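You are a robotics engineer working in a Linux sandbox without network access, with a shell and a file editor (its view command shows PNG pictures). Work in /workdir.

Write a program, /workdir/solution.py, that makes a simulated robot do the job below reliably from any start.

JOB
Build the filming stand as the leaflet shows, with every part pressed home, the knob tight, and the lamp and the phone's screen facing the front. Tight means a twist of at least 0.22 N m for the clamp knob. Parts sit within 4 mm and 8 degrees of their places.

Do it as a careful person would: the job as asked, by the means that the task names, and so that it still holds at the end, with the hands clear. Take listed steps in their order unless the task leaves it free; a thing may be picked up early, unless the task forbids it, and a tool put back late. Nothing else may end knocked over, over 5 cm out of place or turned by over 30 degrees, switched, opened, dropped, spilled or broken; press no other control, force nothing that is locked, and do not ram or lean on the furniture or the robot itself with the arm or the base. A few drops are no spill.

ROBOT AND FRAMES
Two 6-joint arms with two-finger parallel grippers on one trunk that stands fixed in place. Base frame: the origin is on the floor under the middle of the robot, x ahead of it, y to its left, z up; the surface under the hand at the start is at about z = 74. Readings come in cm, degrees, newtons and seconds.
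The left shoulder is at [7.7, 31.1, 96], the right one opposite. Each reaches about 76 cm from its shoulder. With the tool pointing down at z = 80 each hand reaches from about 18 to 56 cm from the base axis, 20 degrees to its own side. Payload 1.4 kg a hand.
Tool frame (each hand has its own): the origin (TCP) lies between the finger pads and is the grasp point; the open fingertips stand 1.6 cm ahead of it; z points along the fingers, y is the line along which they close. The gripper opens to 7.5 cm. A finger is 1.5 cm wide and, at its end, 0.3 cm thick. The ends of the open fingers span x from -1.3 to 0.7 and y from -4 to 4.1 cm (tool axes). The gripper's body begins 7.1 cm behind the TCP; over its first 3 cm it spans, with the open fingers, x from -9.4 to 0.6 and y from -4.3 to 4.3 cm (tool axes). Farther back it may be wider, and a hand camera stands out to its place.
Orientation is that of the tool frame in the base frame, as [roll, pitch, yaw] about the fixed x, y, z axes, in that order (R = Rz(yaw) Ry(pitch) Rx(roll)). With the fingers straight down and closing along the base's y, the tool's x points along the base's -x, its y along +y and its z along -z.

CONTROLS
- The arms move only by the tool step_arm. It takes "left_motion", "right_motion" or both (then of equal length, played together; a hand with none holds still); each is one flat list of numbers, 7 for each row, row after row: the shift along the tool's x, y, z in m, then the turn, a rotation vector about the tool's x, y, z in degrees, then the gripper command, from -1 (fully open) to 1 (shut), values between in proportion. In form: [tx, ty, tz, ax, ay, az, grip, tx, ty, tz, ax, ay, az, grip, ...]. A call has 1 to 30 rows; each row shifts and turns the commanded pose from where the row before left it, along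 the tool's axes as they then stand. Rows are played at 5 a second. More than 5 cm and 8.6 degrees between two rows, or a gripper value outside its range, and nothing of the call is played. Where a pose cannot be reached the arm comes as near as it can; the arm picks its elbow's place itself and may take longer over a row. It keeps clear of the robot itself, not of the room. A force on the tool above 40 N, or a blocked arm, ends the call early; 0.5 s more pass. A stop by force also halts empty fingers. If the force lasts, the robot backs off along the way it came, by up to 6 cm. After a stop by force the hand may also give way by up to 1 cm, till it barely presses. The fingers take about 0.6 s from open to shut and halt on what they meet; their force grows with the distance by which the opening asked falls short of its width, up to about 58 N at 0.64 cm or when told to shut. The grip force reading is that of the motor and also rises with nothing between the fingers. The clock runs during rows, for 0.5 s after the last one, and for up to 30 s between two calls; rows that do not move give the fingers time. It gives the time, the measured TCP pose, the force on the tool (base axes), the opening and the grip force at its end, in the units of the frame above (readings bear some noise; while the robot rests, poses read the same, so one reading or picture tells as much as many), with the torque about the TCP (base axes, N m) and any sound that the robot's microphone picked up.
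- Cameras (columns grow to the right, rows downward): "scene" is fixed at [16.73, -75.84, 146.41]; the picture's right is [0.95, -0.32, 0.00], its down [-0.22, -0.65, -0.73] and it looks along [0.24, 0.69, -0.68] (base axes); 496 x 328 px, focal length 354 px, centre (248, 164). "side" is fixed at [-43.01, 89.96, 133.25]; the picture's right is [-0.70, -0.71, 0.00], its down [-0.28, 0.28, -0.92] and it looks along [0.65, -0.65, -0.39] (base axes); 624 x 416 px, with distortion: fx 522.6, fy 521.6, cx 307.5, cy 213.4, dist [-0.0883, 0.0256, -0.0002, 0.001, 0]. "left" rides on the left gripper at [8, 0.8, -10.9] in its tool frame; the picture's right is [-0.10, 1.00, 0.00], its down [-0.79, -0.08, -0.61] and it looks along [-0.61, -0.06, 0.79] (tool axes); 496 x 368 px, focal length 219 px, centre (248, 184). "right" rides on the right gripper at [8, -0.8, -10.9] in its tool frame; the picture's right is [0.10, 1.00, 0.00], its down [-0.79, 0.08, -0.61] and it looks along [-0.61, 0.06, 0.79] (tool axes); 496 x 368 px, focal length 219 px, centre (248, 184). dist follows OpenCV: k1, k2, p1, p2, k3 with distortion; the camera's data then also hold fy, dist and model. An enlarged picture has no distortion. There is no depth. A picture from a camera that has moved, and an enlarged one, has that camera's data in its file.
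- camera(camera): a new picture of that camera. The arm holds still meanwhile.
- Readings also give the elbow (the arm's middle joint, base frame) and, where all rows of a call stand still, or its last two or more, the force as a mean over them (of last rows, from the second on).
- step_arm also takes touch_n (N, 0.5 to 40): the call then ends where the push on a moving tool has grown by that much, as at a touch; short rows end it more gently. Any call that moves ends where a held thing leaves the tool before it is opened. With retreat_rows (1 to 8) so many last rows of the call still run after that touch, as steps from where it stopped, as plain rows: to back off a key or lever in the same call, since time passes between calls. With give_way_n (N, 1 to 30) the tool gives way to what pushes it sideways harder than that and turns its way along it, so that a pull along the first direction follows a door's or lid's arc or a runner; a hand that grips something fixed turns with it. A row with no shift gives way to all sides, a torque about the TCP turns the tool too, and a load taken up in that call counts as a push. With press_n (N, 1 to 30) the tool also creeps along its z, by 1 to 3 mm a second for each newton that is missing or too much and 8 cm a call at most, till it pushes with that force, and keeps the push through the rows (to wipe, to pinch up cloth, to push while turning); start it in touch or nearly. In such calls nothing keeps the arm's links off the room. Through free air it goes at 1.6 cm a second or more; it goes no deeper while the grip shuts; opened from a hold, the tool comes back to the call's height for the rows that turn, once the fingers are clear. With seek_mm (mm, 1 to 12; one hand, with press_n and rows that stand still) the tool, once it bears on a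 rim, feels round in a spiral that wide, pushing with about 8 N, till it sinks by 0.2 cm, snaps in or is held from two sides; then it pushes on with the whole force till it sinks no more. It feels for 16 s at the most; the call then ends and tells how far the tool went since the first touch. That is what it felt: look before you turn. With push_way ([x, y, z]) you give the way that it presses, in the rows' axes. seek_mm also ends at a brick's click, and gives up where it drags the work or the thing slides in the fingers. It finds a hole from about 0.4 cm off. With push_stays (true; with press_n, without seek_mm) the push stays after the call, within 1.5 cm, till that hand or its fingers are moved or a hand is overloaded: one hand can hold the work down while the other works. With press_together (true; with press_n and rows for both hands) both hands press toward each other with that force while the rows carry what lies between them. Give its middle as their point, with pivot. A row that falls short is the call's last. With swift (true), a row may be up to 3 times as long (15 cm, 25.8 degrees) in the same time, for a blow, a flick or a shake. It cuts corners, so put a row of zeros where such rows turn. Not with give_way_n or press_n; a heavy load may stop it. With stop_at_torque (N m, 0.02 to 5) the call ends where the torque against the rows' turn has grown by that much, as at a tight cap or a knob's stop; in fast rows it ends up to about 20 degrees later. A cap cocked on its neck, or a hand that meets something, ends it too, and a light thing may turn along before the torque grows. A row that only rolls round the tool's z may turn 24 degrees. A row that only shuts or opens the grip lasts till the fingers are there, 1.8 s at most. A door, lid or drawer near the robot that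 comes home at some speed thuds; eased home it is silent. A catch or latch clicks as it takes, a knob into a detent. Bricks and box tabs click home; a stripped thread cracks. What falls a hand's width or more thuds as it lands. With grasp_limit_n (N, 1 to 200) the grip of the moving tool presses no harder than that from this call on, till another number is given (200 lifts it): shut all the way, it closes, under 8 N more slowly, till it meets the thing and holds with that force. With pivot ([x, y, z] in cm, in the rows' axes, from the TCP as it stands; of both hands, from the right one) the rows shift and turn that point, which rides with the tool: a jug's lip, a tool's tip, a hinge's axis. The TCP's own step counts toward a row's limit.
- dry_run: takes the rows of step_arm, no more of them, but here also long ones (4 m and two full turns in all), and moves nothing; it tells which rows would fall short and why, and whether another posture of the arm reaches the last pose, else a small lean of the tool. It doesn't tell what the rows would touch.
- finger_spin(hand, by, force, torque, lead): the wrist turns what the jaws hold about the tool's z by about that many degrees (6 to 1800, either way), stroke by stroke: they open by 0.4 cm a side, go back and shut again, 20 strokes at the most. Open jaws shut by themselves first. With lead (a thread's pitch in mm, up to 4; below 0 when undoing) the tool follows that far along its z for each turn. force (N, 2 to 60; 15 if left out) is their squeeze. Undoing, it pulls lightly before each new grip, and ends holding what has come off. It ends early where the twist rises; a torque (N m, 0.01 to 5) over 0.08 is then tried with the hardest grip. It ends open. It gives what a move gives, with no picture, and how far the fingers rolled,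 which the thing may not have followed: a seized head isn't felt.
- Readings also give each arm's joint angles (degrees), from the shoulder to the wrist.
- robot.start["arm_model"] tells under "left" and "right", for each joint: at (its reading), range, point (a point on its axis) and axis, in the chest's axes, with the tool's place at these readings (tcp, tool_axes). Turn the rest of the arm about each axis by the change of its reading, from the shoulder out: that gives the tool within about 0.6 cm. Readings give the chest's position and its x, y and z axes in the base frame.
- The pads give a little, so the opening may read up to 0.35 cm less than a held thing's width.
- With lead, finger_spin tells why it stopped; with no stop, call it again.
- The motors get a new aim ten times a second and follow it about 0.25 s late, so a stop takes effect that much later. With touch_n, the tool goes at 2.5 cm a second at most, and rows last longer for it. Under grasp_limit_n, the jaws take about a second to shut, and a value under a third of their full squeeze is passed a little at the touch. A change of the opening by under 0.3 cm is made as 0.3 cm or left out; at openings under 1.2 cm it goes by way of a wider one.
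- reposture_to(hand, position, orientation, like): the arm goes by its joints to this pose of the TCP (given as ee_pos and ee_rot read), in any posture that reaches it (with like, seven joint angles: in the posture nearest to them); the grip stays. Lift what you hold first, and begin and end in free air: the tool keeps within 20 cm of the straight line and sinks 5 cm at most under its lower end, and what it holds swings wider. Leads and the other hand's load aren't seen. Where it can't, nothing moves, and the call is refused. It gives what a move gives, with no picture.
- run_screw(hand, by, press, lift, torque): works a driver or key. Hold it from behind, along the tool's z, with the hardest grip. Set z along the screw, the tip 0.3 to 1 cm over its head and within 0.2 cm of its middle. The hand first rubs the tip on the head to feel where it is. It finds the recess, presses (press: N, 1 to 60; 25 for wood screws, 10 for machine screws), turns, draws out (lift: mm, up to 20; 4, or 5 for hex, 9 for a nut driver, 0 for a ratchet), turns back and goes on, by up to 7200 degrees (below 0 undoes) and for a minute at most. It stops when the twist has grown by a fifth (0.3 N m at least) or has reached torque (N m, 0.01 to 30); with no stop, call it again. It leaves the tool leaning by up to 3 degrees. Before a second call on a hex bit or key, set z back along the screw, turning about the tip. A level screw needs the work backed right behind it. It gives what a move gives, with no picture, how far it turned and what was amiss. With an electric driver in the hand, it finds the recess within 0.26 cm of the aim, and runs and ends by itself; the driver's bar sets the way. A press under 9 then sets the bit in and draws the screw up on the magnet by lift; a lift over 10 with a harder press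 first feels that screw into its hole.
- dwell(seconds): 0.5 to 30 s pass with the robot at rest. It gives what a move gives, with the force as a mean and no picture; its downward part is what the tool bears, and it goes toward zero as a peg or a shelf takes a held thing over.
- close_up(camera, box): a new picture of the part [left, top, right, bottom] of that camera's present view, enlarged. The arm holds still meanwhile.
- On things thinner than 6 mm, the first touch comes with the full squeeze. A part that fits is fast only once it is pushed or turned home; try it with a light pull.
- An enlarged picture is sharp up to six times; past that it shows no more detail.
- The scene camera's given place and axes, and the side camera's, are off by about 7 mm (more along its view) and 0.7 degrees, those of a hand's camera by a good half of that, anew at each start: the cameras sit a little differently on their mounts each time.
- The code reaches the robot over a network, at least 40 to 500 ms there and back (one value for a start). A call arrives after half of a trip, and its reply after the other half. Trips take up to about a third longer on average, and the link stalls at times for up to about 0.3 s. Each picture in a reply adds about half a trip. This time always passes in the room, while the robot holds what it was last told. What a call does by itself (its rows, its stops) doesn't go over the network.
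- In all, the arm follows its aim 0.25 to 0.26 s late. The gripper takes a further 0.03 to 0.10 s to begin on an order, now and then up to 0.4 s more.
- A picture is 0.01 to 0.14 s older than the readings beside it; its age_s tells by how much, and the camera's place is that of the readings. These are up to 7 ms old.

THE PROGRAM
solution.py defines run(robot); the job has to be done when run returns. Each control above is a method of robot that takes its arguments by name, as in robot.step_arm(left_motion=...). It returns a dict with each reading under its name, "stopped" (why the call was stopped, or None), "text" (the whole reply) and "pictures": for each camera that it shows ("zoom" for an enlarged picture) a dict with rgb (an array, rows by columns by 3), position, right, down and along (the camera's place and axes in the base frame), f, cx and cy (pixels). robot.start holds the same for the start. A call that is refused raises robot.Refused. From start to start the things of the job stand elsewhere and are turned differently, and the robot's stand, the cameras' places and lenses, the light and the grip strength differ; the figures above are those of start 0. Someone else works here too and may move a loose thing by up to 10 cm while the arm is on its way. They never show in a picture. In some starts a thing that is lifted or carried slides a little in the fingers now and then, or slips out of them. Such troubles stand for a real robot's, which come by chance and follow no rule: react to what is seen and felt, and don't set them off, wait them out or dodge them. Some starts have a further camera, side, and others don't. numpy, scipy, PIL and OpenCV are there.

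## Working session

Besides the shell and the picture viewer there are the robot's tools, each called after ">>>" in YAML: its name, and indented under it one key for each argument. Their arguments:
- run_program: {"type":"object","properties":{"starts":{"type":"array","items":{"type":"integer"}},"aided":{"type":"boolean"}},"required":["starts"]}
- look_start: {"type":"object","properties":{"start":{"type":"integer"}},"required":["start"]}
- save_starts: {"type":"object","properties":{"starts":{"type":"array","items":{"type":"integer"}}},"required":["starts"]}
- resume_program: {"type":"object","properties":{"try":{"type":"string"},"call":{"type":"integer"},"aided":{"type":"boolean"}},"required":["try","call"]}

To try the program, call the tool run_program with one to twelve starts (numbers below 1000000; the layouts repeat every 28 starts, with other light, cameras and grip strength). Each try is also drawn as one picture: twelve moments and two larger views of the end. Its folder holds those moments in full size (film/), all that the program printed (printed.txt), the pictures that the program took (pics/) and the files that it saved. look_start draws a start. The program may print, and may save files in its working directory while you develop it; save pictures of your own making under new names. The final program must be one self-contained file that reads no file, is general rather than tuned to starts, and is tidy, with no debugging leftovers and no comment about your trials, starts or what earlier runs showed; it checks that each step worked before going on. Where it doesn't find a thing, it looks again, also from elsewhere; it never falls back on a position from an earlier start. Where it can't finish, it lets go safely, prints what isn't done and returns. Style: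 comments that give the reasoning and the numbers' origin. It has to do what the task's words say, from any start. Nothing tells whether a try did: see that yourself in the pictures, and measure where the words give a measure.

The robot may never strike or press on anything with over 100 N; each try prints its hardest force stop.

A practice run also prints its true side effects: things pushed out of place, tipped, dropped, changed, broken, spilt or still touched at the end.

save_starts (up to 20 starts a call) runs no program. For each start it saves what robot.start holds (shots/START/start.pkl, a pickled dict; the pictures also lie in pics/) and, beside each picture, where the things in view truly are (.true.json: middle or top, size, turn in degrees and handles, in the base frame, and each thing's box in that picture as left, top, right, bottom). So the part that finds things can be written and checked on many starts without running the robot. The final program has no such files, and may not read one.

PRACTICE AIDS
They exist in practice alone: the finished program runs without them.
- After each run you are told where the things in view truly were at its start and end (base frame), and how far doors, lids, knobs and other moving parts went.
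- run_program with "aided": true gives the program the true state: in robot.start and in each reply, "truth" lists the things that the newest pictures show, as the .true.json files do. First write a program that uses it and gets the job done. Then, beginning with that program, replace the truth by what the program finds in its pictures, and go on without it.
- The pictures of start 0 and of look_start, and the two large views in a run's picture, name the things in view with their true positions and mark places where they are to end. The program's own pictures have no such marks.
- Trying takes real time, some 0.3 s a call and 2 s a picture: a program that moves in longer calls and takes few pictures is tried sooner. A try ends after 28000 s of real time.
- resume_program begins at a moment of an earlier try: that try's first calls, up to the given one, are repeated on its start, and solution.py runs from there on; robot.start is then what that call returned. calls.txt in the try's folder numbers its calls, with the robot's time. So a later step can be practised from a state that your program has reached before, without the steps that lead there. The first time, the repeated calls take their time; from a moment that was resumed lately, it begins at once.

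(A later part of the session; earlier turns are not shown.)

```bash
cd /workdir && ls -la . src dev && wc -l src/*.py dev/*.py
```

```text
.:
total 56
drwxr-xr-x  9 agent agent 4096 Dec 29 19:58 .
drwxr-xr-x 22 root  root  4096 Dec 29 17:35 ..
drwxr-xr-x  3 agent agent 4096 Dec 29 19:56 dev
-rwxr-xr-x  1 agent agent  155 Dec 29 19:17 lg
drwxr-xr-x  2 agent agent 4096 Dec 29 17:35 pics
-rwxr-xr-x  1 agent agent  142 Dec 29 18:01 py
drwxr-xr-x 36 agent agent 4096 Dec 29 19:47 runs
-rwxr-xr-x  1 agent agent  207 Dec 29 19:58 s2
drwxr-xr-x 30 agent agent 4096 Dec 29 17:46 shots
-rw-r--r--  1 agent agent 1219 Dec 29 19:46 solution.py
drwxr-xr-x  3 agent agent 4096 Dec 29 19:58 src
drwxr-xr-x  3 agent agent 4096 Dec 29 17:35 start0
drwxr-xr-x  2 agent agent 4096 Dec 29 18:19 v

dev:
total 39728
drwxr-xr-x 3 agent agent     4096 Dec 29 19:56 .
drwxr-xr-x 9 agent agent     4096 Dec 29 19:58 ..
drwxr-xr-x 2 agent agent     4096 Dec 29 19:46 __pycache__
-rw-r--r-- 1 agent agent      800 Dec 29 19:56 crop.py
-rw-r--r-- 1 agent agent 40112842 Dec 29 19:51 cstat.pkl
-rw-r--r-- 1 agent agent     1867 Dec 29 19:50 cstat.py
-rw-r--r-- 1 agent agent      868 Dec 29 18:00 dbg.py
-rw-r--r-- 1 agent agent     2763 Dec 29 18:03 dimfit.py
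-rw-r--r-- 1 agent agent     3784 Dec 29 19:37 exp.py
-rw-r--r-- 1 agent agent     2186 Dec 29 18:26 fd2.py
-rw-r--r-- 1 agent agent     1620 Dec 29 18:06 fitdims.py
-rw-r--r-- 1 agent agent     1423 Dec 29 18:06 gt.py
-rw-r--r-- 1 agent agent     3990 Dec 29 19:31 harness.py
-rw-r--r-- 1 agent agent     4289 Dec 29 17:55 k0.py
-rw-r--r-- 1 agent agent      420 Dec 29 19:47 load.py
-rw-r--r-- 1 agent agent      595 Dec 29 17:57 mont.py
-rw-r--r-- 1 agent agent     2208 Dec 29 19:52 offline.py
-rw-r--r-- 1 agent agent     3155 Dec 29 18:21 parts0.py
-rw-r--r-- 1 agent agent      678 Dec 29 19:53 s1.py
-rw-r--r-- 1 agent agent     1831 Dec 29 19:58 s2.py
-rw-r--r-- 1 agent agent   462376 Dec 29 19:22 sets.pkl
-rw-r--r-- 1 agent agent     1249 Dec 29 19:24 simjob.py
-rw-r--r-- 1 agent agent     1840 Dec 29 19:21 sites.py
-rw-r--r-- 1 agent agent     1237 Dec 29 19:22 sites2.py
-rw-r--r-- 1 agent agent      512 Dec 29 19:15 tl.py
-rw-r--r-- 1 agent agent     1075 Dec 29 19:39 trunk.py

src:
total 116
drwxr-xr-x 3 agent agent  4096 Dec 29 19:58 .
drwxr-xr-x 9 agent agent  4096 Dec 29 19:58 ..
drwxr-xr-x 2 agent agent  4096 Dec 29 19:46 __pycache__
-rw-r--r-- 1 agent agent 11026 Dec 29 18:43 a_geom.py
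-rw-r--r-- 1 agent agent 11053 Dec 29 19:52 b_vision.py
-rw-r--r-- 1 agent agent  4081 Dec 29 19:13 c_kinematics.py
-rw-r--r-- 1 agent agent 10795 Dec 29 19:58 d_parts.py
-rw-r--r-- 1 agent agent  3833 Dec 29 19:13 e_belief.py
-rw-r--r-- 1 agent agent  9091 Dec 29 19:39 f_arm.py
-rw-r--r-- 1 agent agent 11834 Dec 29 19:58 g_bench.py
-rw-r--r-- 1 agent agent 11140 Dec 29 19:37 h_plan.py
-rw-r--r-- 1 agent agent 22615 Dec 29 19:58 i_search.py
   254 src/a_geom.py
   196 src/b_vision.py
    88 src/c_kinematics.py
   164 src/d_parts.py
   106 src/e_belief.py
   178 src/f_arm.py
   226 src/g_bench.py
   198 src/h_plan.py
   367 src/i_search.py
    15 dev/crop.py
    30 dev/cstat.py
    18 dev/dbg.py
    46 dev/dimfit.py
    71 dev/exp.py
    33 dev/fd2.py
    31 dev/fitdims.py
    31 dev/gt.py
    73 dev/harness.py
    86 dev/k0.py
    10 dev/load.py
    12 dev/mont.py
    29 dev/offline.py
    30 dev/parts0.py
    12 dev/s1.py
    27 dev/s2.py
    18 dev/simjob.py
    23 dev/sites.py
    24 dev/sites2.py
    14 dev/tl.py
    20 dev/trunk.py
  2430 total
```

```bash
cd /workdir && cat src/a_geom.py src/b_vision.py
```

```text
import functools
import itertools
import math

import cv2
import numpy as np
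from scipy.spatial import ConvexHull, cKDTree

cv2.setNumThreads(1)

# --------------------------------------------------------------------------------------
# Rigid motions. Lengths are in cm, angles in degrees unless a name says otherwise.
# --------------------------------------------------------------------------------------
X, Y, Z = np.eye(3)


def unit(v):
    return v / np.maximum(np.linalg.norm(v, axis=-1, keepdims=True), 1e-12)


def norm(v):
    return float(np.linalg.norm(v))


def rot(vector):
    """Rotation matrix of a rotation vector in radians."""
    return cv2.Rodrigues(np.asarray(vector, float))[0]


def rotvec(R):
    """Rotation vector (radians) of a matrix; exact for small angles too."""
    skew = np.array([R[2, 1] - R[1, 2], R[0, 2] - R[2, 0], R[1, 0] - R[0, 1]]) / 2
    if norm(skew) < 1e-3 and np.trace(R) > 0:
        return skew
    return cv2.Rodrigues(np.ascontiguousarray(R, float))[0].ravel()


def pose(R=np.eye(3), p=(0, 0, 0)):
    T = np.eye(4)
    T[:3, :3], T[:3, 3] = R, p
    return T


def shift(x=0.0, y=0.0, z=0.0):
    return pose(p=(x, y, z))


def turn(axis, degrees):
    return pose(rot(np.asarray(axis, float) * math.radians(degrees)))


def inv(T):
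    return np.linalg.inv(T)


def apply(T, points):
    """Points moved by one pose, or by each of many."""
    return np.asarray(points) @ np.swapaxes(T[..., :3, :3], -1, -2) + (T[:3, 3] if T.ndim == 2 else T[..., None, :3, 3])


def nudge(T, twist):
    """T shifted by twist[:3] and turned about its own origin by twist[3:] (outer axes, radians)."""
    return pose(rot(twist[3:]) @ T[:3, :3], T[:3, 3] + twist[:3])


def between(A, B):
    """The twist for which nudge(A, twist) is B."""
    return np.r_[B[:3, 3] - A[:3, 3], rotvec(B[:3, :3] @ A[:3, :3].T)]


def apart(A, B):
    """Distance and angle between two poses."""
    twist = between(A, B)
    return norm(twist[:3]), math.degrees(norm(twist[3:]))


def slide(A, B, count):
    """Poses from A to B on a straight line, both ends included."""
    twist = between(A, B)
    return np.array([nudge(A, twist * k / count) for k in range(count + 1)])


def about(point, motion):
    """A motion given round the origin, carried out round another point."""
    return shift(*point) @ motion @ shift(*-np.asarray(point, float))


def swing(a, b):
    """The shortest turn that takes direction a to direction b."""
    axis = cross(a, b)
    axis = axis if norm(axis) > 1e-6 else cross(a, X if abs(a[0]) < 0.9 else Y)
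    return pose(rot(unit(axis) * math.atan2(norm(cross(a, b)), a @ b)))


def lever(arm):
    """Turns a twist about one point into the same twist about a point that much further on."""
    L = np.eye(6)
    L[:3, 3:] = cross(np.eye(3), np.asarray(arm, float)).T
    return L


def heading(v):
    return math.degrees(math.atan2(v[1], v[0]))


def cross(a, b):
    return a[..., [1, 2, 0]] * b[..., [2, 0, 1]] - a[..., [2, 0, 1]] * b[..., [1, 2, 0]]


def spread(*sigmas):
    """Covariance of a twist from three sigmas in cm and three in degrees."""
    return np.diag(np.r_[sigmas[:3], np.radians(sigmas[3:])] ** 2)


# --------------------------------------------------------------------------------------
# Shapes: unions of convex solids, with points along their edges to match in pictures.
# --------------------------------------------------------------------------------------
class Solid:
    """The convex hull of some corners, with a colour and the radius of its rounded edges."""

    def __init__(self, corners, colour, radius=0.0):
        self.corners, self.colour, self.radius = np.asarray(corners, float), colour, radius
        hull = ConvexHull(self.corners)
        self.planes = hull.equations[np.unique(hull.equations.round(4) + 0.0, axis=0, return_index=True)[1]]
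        self.edges, self.triangles = [], list(zip(self.corners[hull.simplices], hull.equations[:, :3]))
        for i, (facet, others) in enumerate(zip(hull.simplices, hull.neighbors)):
            for k, j in enumerate(others):
                n1, n2 = hull.equations[i, :3], hull.equations[j, :3]
                if i < j and n1 @ n2 < 0.9995:
                    self.edges.append((*self.corners[np.delete(facet, k)], n1, n2))


def box(wide, deep, z0, z1, colour, at=(0, 0), radius=0.0):
    return [Solid([(at[0] + i * wide / 2, at[1] + j * deep / 2, z)
                   for i in (-1, 1) for j in (-1, 1) for z in (z0, z1)], colour, radius)]


def walls(outer, inner, z0, z1, colour, at=(0, 0)):
    """Four mitred walls round a rectangular hole."""
    ring = [(-1, -1), (1, -1), (1, 1), (-1, 1), (-1, -1)]
    return [Solid([(at[0] + i * w / 2, at[1] + j * d / 2, z) for i, j in pair for w, d in (outer, inner)
                   for z in (z0, z1)], colour) for pair in zip(ring, ring[1:])]


def lathe(profile, colour, at=(0, 0), sides=24):
    """A convex body of revolution from (radius, height) pairs."""
    angles = (np.arange(sides) + 0.5) * 2 * math.pi / sides
    return [Solid([(at[0] + r * math.cos(a), at[1] + r * math.sin(a), z) for r, z in profile for a in angles], colour)]


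def moved(solids, T):
    return [Solid(apply(T, s.corners), s.colour, s.radius) for s in solids]


def surface(solids, spacing):
    """Points on the outside of some solids, their normals and their colours; corners and edges come first."""
    rows = []
    for index, solid in enumerate(solids):
        for corners, normal in solid.triangles:
            n = math.ceil(1.5 * np.linalg.norm(corners - corners[[1, 2, 0]], axis=1).max() / spacing)
            weights = np.array([(i, j, n - i - j) for i in range(n + 1) for j in range(n + 1 - i)]) / n
            points = weights @ corners
            faces = (np.abs(points @ solid.planes[:, :3].T + solid.planes[:, 3]) < 1e-3).sum(1)
            rows.append(np.c_[points, np.tile(np.r_[normal, index], (len(points), 1)), np.minimum(faces, 3)])
    rows = np.vstack(rows)
    rows = rows[np.argsort(-rows[:, 7], kind="stable")]
    for solid in solids:
        rows = rows[((rows[:, :3] + 0.01 * rows[:, 3:6]) @ solid.planes[:, :3].T + solid.planes[:, 3]).max(1) > 1e-3]
    tree, covered, keep = cKDTree(rows[:, :3]), np.zeros(len(rows), bool), []
    for i in range(len(rows)):
        if not covered[i]:
            keep.append(i)
            covered[tree.query_ball_point(rows[i, :3], 0.75 * spacing)] = True
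    return rows[keep, :3], rows[keep, 3:6], np.array([solids[int(i)].colour for i in rows[keep, 6]])


class Shape:
    def __init__(self, solids, step=0.12):
        """step: the spacing of the edge points, or None for a shape that only hides or blocks."""
        self.solids, self.step = solids, step
        self.planes = np.vstack([s.planes for s in solids])
        self.first = np.cumsum([0] + [len(s.planes) for s in solids[:-1]])
        self.corners = np.vstack([s.corners for s in solids])
        self.low, self.high = self.corners.min(0), self.corners.max(0)
        self.middle = (self.low + self.high) / 2
        self.reach = float(np.linalg.norm(self.corners - self.middle, axis=1).max())
        if step:
            self._sample_edges()

    def depths(self, points):
        """Signed distance (a lower bound outside) of each point to each solid."""
        return np.maximum.reduceat(points @ self.planes[:, :3].T + self.planes[:, 3], self.first, axis=-1)

    def distance(self, points):
        return self.depths(points).min(-1)

    def _sample_edges(self):
        rows = []
        for index, solid in enumerate(self.solids):
            for a, b, n1, n2 in solid.edges:
                length = norm(b - a)
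                margin = min(solid.radius + 0.3 * self.step, length / 2)
                count = max(1, round((length - 2 * margin) / self.step))
                for t in margin + (np.arange(count) + 0.5) / count * (length - 2 * margin):
                    rows.append(np.r_[a + (b - a) * t / length, (b - a) / length, n1, n2, solid.radius, index])
        rows = np.array(rows)
        # An edge of one solid is an edge of the whole only where the material round it
        # is neither all solid nor a flat face of one colour.
        point, along, n1 = rows[:, :3], rows[:, 3:6], rows[:, 6:9]
        angles = (np.arange(16) + 0.37) * math.pi / 8
        ring = point[:, None] + 0.012 * (np.cos(angles)[:, None] * n1[:, None]
                                         + np.sin(angles)[:, None] * cross(along, n1)[:, None])
        inside = self.depths(ring) < 0
        filled = inside.any(2).sum(1)
        own = inside[np.arange(len(rows)), :, rows[:, 13].astype(int)].sum(1)
        colours = np.array([s.colour for s in self.solids])
        mixed = (inside.any(1) & (colours[None] != colours[rows[:, 13].astype(int), None])).any(1)
        rows = rows[(filled < 16) & ((filled != 8) | (own == filled) | mixed)]
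        joined = (self.depths(rows[:, :3]) < 0.005).sum(1) > 1
        # Where solids meet, the edge is sharp and its own two faces say nothing of what is seen.
        rows[joined, 12] = 0
        self.point, self.along, self.n1, self.n2 = rows[:, :3], rows[:, 3:6], rows[:, 6:9], rows[:, 9:12]
        self.radius, self.joined = rows[:, 12], joined
        self.colour = colours[rows[:, 13].astype(int)]
        self.crease = (self.n1 * self.n2).sum(1) < 0.87

    def hides(self, points, eye, slack=0.03):
        """Which points have this shape between them and the eye (all in the shape's frame)."""
        ray = eye - points
        length = np.linalg.norm(ray, axis=1, keepdims=True)
        height = points @ self.planes[:, :3].T + self.planes[:, 3]
        slope = (ray / length) @ self.planes[:, :3].T
        slope[np.abs(slope) < 1e-9] = 1e-9
        t = -height / slope
        enter = np.maximum.reduceat(np.where(slope < 0, t, -1e9), self.first, axis=1)
        leave = np.minimum.reduceat(np.where(slope > 0, t, 1e9), self.first, axis=1)
        return (np.minimum(leave, length) - np.maximum(enter, 0) > slack).any(1)

    def outline(self, eye, stride=1):
        """Edge points seen from the eye: places, directions, outward normals of the silhouette, indices."""
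        i = np.arange(0, len(self.point), stride)
        sight = eye - self.point[i]
        front1, front2 = (sight * self.n1[i]).sum(1) > 0, (sight * self.n2[i]).sum(1) > 0
        rim = front1 != front2
        keep = rim | (front1 & self.crease[i] & (self.radius[i] < 0.15))
        i, sight, rim = i[keep], sight[keep], rim[keep]
        keep = ~self.hides(self.point[i], eye)
        i, sight, rim = i[keep], sight[keep], rim[keep]
        mean = self.n1[i] + self.n2[i]
        out = unit(cross(self.along[i], sight))
        out *= np.where((out * mean).sum(1) < 0, -1, 1)[:, None]
        # A rounded edge shows as the silhouette of a cylinder that lies inside the sharp corner.
        points = self.point[i] + self.radius[i, None] * (np.where(rim[:, None], out, unit(mean)) - mean)
        return points, self.along[i], out * (rim & ~self.joined[i])[:, None], i
from a_geom import *

# --------------------------------------------------------------------------------------
# Pictures, and fitting a shape's edges to them.
# --------------------------------------------------------------------------------------
class View:
    """A picture with its pinhole data and the camera's pose."""

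    def __init__(self, picture, camera, covers=(), balls=()):
        self.rgb = picture["rgb"]
        self.f, self.centre = picture["f"], np.array([picture["cx"], picture["cy"]]) - 0.5
        self.size = np.array(self.rgb.shape[1::-1])
        self.camera = camera
        self.covers = list(covers)  # (shape, pose in the camera's frame) of the hand and its load
        self.balls = balls          # (centre, radius) of the arms' links

    def project(self, points):
        local = apply(inv(self.camera), points)
        return local[..., :2] / np.maximum(local[..., 2:], 0.5) * self.f + self.centre

    def ground(self, pixels, height):
        """Where the pixels' rays meet level planes."""
        rays = np.concatenate([(pixels - self.centre) / self.f, np.ones(pixels.shape[:-1] + (1,))], -1) @ self.camera[:3, :3].T
        return self.camera[:3, 3] + rays * ((height - self.camera[2, 3]) / np.minimum(rays[..., 2], -0.02))[..., None]

    def holds(self, pixels, margin=3):
        return ((pixels > margin) & (pixels < self.size - 1 - margin)).all(-1)

    @functools.lru_cache(8)
    def smooth(self, sigma):
        return cv2.GaussianBlur(self.rgb.astype(np.float32), (0, 0), sigma)

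    def sample(self, pixels, sigma):
        grid = np.asarray(pixels, np.float32)
        return cv2.remap(self.smooth(sigma), grid[..., 0], grid[..., 1], cv2.INTER_LINEAR,
                         borderMode=cv2.BORDER_REPLICATE)

    def unhidden(self, points, others):
        """Which points lie in the picture and behind neither the hand nor the other things."""
        eye = self.camera[:3, 3]
        seen = self.holds(self.project(points)) & ((points - eye) @ self.camera[:3, 2] > 2)
        for centre, radius in self.balls:
            seen &= ((np.linalg.norm(cross(unit(points - eye), centre - eye), axis=1) > radius)
                     | ((points - eye) @ (centre - eye) < (centre - eye) @ (centre - eye)))
        for shape, T in [(s, self.camera @ T) for s, T in self.covers] + list(others):
            rays = points[seen] - eye
            middle = apply(T, shape.middle) - eye
            near = np.flatnonzero(seen)[np.linalg.norm(cross(unit(rays), middle), axis=1) < shape.reach]
            if len(near):
                back = inv(T)
                seen[near] = ~shape.hides(apply(back, points[near]), apply(back, eye), 0.1)
        return seen


class Edges:
    """For the edge points of posed shapes in one view: the picture's edges that lie across them."""

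    PEAKS = 5

    def __init__(self, view, items, others, search, gap):
        """search: how far to look to either side (pixels); gap: spacing of the points (pixels)."""
        self.view = view
        eye = view.camera[:3, 3]
        parts = []
        for k, (shape, T) in enumerate(items):
            scale = view.f / max(norm(apply(T, shape.middle) - eye), 5)
            points, along, out, index = shape.outline(apply(inv(T), eye), max(1, round(gap / scale / shape.step)))
            points = apply(T, points)
            seen = view.unhidden(points, list(others) + items[:k] + items[k + 1:])
            dark = np.isin(shape.colour[index], ("black", "dark"))
            parts.append(np.c_[points, along @ T[:3, :3].T, out @ T[:3, :3].T, dark, np.full(len(index), k), index][seen])
        rows = np.vstack(parts)
        pixels = view.project(rows[:, :3])
        tangent = view.project(rows[:, :3] + 0.01 * rows[:, 3:6]) - pixels
        # Edges that run almost along the line of sight are too short to measure.
        keep = np.linalg.norm(tangent, axis=1) * np.linalg.norm(rows[:, :3] - eye, axis=1) > 0.003 * view.f
        rows, self.pixels, tangent = rows[keep], pixels[keep], unit(tangent[keep])
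        self.points, self.item, self.index = rows[:, :3], rows[:, 10].astype(int), rows[:, 11].astype(int)
        self.normal = tangent[:, ::-1] * (1, -1)
        self.count = len(rows)
        if self.count:
            outward = ((view.project(self.points + 0.01 * rows[:, 6:9]) - self.pixels) * self.normal).sum(1)
            self.rim = np.abs(rows[:, 6:9]).sum(1) > 0
            self._find(tangent, np.sign(outward) * rows[:, 9], search, gap)

    def _find(self, tangent, brighter, search, gap):
        pitch = 1 if search <= 30 else 2
        steps = np.arange(-int(search / pitch) - 2, int(search / pitch) + 3) * pitch
        line = self.pixels[:, None] + steps[:, None] * self.normal[:, None]
        sigma = 0.8 * pitch
        # Three parallel lines average the grain away along the edge.
        colours = sum(self.view.sample(line + k * min(gap / 3, 2.5) * tangent[:, None], sigma) for k in (-1, 0, 1)) / 3
        slope = colours[:, 2:] - colours[:, :-2]
        size = np.sqrt((slope ** 2).mean(2))
        left, mid, right = size[:, :-2], size[:, 1:-1], size[:, 2:]
        # An edge counts in full when it stands well above the grain and above 6 % of the brightness.
        floor = 2.5 * np.percentile(size, 35) + 0.06 * colours[:, 2:-2].mean(2)
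        strength = mid ** 2 / (mid ** 2 + floor ** 2) * ((mid > left) & (mid >= right))
        # Sharpening puts a faint fringe beside every strong edge.
        strength *= np.minimum(1, (mid / (0.5 * cv2.dilate(size, np.ones((1, 7), np.uint8))[:, 1:-1] + 1e-6)) ** 2)
        strength *= self.view.holds(line[:, 2:-2], 1)
        # A black part's silhouette is seldom brighter than what lies behind it.
        strength *= np.where(slope[:, 1:-1].sum(2) * brighter[:, None] < 0, 0.4, 1)
        place = steps[2:-2] + pitch * 0.5 * (left - right) / np.minimum(left - 2 * mid + right, -1e-6)
        best = np.argsort(-strength, axis=1)[:, :max(self.PEAKS, int(search / 4))]
        self.strength = np.take_along_axis(strength, best, 1)
        self.offset = np.where(self.strength > 0, np.take_along_axis(place, best, 1), 1e3)

    def jacobian(self, pivot):
        """Pixels that each point moves across its edge for a twist about the pivot."""
        view = self.view
        local = apply(inv(view.camera), self.points)
        across = np.c_[self.normal, -(self.normal * local[:, :2]).sum(1) / local[:, 2]] * (view.f / local[:, 2:])
        across = across @ view.camera[:3, :3].T
        return np.c_[across, cross(self.points - pivot, across)]


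def match(offset, strength, moved, sigma):
    """Weight and residual of the picture edge that best explains each point."""
    residual = offset - moved[:, None]
    weight = strength * np.exp(-0.5 * (residual / sigma[:, None]) ** 2)
    best = weight.argmax(1)[:, None]
    return np.take_along_axis(weight, best, 1)[:, 0], np.take_along_axis(residual, best, 1)[:, 0]


class Fit:
    """A fitted pose, with its covariance, the pictures' share of the information, and its support."""

    def __init__(self, T, cov, information, support, count):
        self.T, self.cov, self.information, self.support, self.count = T, cov, information, support, count


RANDOM = np.random.default_rng(1)


def explore(J, offset, strength, mean, cov, blur):
    """The twist under the prior that puts most points on edges, by sampling ever closer round the best."""
    pick = RANDOM.permutation(len(J))[:260]
    J, offset, strength, blur = J[pick], offset[pick], strength[pick], blur[pick]
    root, precision = np.linalg.cholesky(cov), np.linalg.inv(cov)
    swing = np.linalg.norm(J @ root, axis=1)
    rows = np.arange(len(J))
    leaders = np.array([np.zeros(6), mean])
    for scale, count, keep in ((1.0, 700, 10), (0.4, 500, 6), (0.15, 300, 1)):
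        sigma = np.maximum(0.3 * scale * swing, blur)
        cell = sigma / 1.5
        grid = np.arange(-40, 41)[None, :, None] * cell[:, None, None]
        table = (strength[:, None] * np.exp(-0.5 * ((grid - offset[:, None]) / sigma[:, None, None]) ** 2)).max(2)
        trials = leaders[np.arange(count) % len(leaders)]
        trials[len(leaders):] += scale * RANDOM.standard_normal((count - len(leaders), 6)) @ root.T
        cells = np.clip(np.rint(trials @ J.T / cell), -40, 40).astype(int) + 40
        score = table[rows, cells].mean(1) - 0.004 * (((trials - mean) @ precision) * (trials - mean)).sum(1)
        leaders = trials[np.argsort(-score)[:keep]]
    return leaders[0]


def fit(views, items, T0, cov, others=(), start=None, rounds=3, wide=True):
    """Fit the pose of a rigid group of (shape, pose in the group) to views; prior T0 with covariance cov.

    wide: search the whole prior first; otherwise only descend from the start.
    """
    T = T0 if start is None else start
    precision = np.linalg.inv(cov)
    root = np.linalg.cholesky(cov)
    extent = max(norm(apply(P, s.middle)) + s.reach for s, P in items)
    doubt = math.sqrt(np.trace(cov[:3, :3])) + 0.6 * extent * math.sqrt(np.trace(cov[3:, 3:]))
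    result = Fit(T, cov, np.zeros((6, 6)), 0.0, 0)
    for stage in range(rounds):
        searching = wide and stage == 0
        found = []
        for view in views:
            scale = view.f / max(min(norm(apply(T @ P, s.middle) - view.camera[:3, 3]) for s, P in items), 8)
            search = np.clip(2 * doubt * scale, 8, 90) if searching else np.clip(0.25 * scale, 6, 14)
            edges = Edges(view, [(s, T @ P) for s, P in items], others, search, 4 if scale < 15 else 6)
            if edges.count:
                # The shapes are true to about 0.2 mm, and an edge is found to about 0.7 pixels.
                found.append((edges, np.full(edges.count, math.hypot(0.7, 0.02 * scale))))
        if sum(e.count for e, _ in found) < 8:
            return Fit(T, cov, np.zeros((6, 6)), 0.0, 0)
        J = np.vstack([e.jacobian(T[:3, 3]) for e, _ in found])
        peaks = max(e.offset.shape[1] for e, _ in found)
        offset, strength = (np.vstack([np.pad(getattr(e, name), ((0, 0), (0, peaks - e.offset.shape[1]))) for e, _ in found])
                            for name in ("offset", "strength"))
        blur = np.concatenate([b for _, b in found])
        mean = between(T, T0)
        twist = explore(J, offset, strength, mean, cov, 1.5 * blur) if searching else np.zeros(6)
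        # Neighbouring points share their errors, so many points count as some 40 independent ones.
        share = min(1.0, 40 * len(found) ** 0.5 / len(J))
        for widen in (3, 3, 2, 2, 1.5, 1.5, 1.5) if stage < rounds - 1 else (2, 1.5, 1.5, 1.5, 1.5):
            weight, residual = match(offset, strength, J @ twist, widen * blur)
            weighted = J.T * (share * weight / (0.6 * blur) ** 2)
            information = weighted @ J
            twist = twist + np.linalg.solve(information + precision, weighted @ residual + precision @ (mean - twist))
        T = nudge(T, twist)
        result = Fit(T, np.linalg.inv(information + precision), information, float(weight.mean()), len(J))
    return result
```

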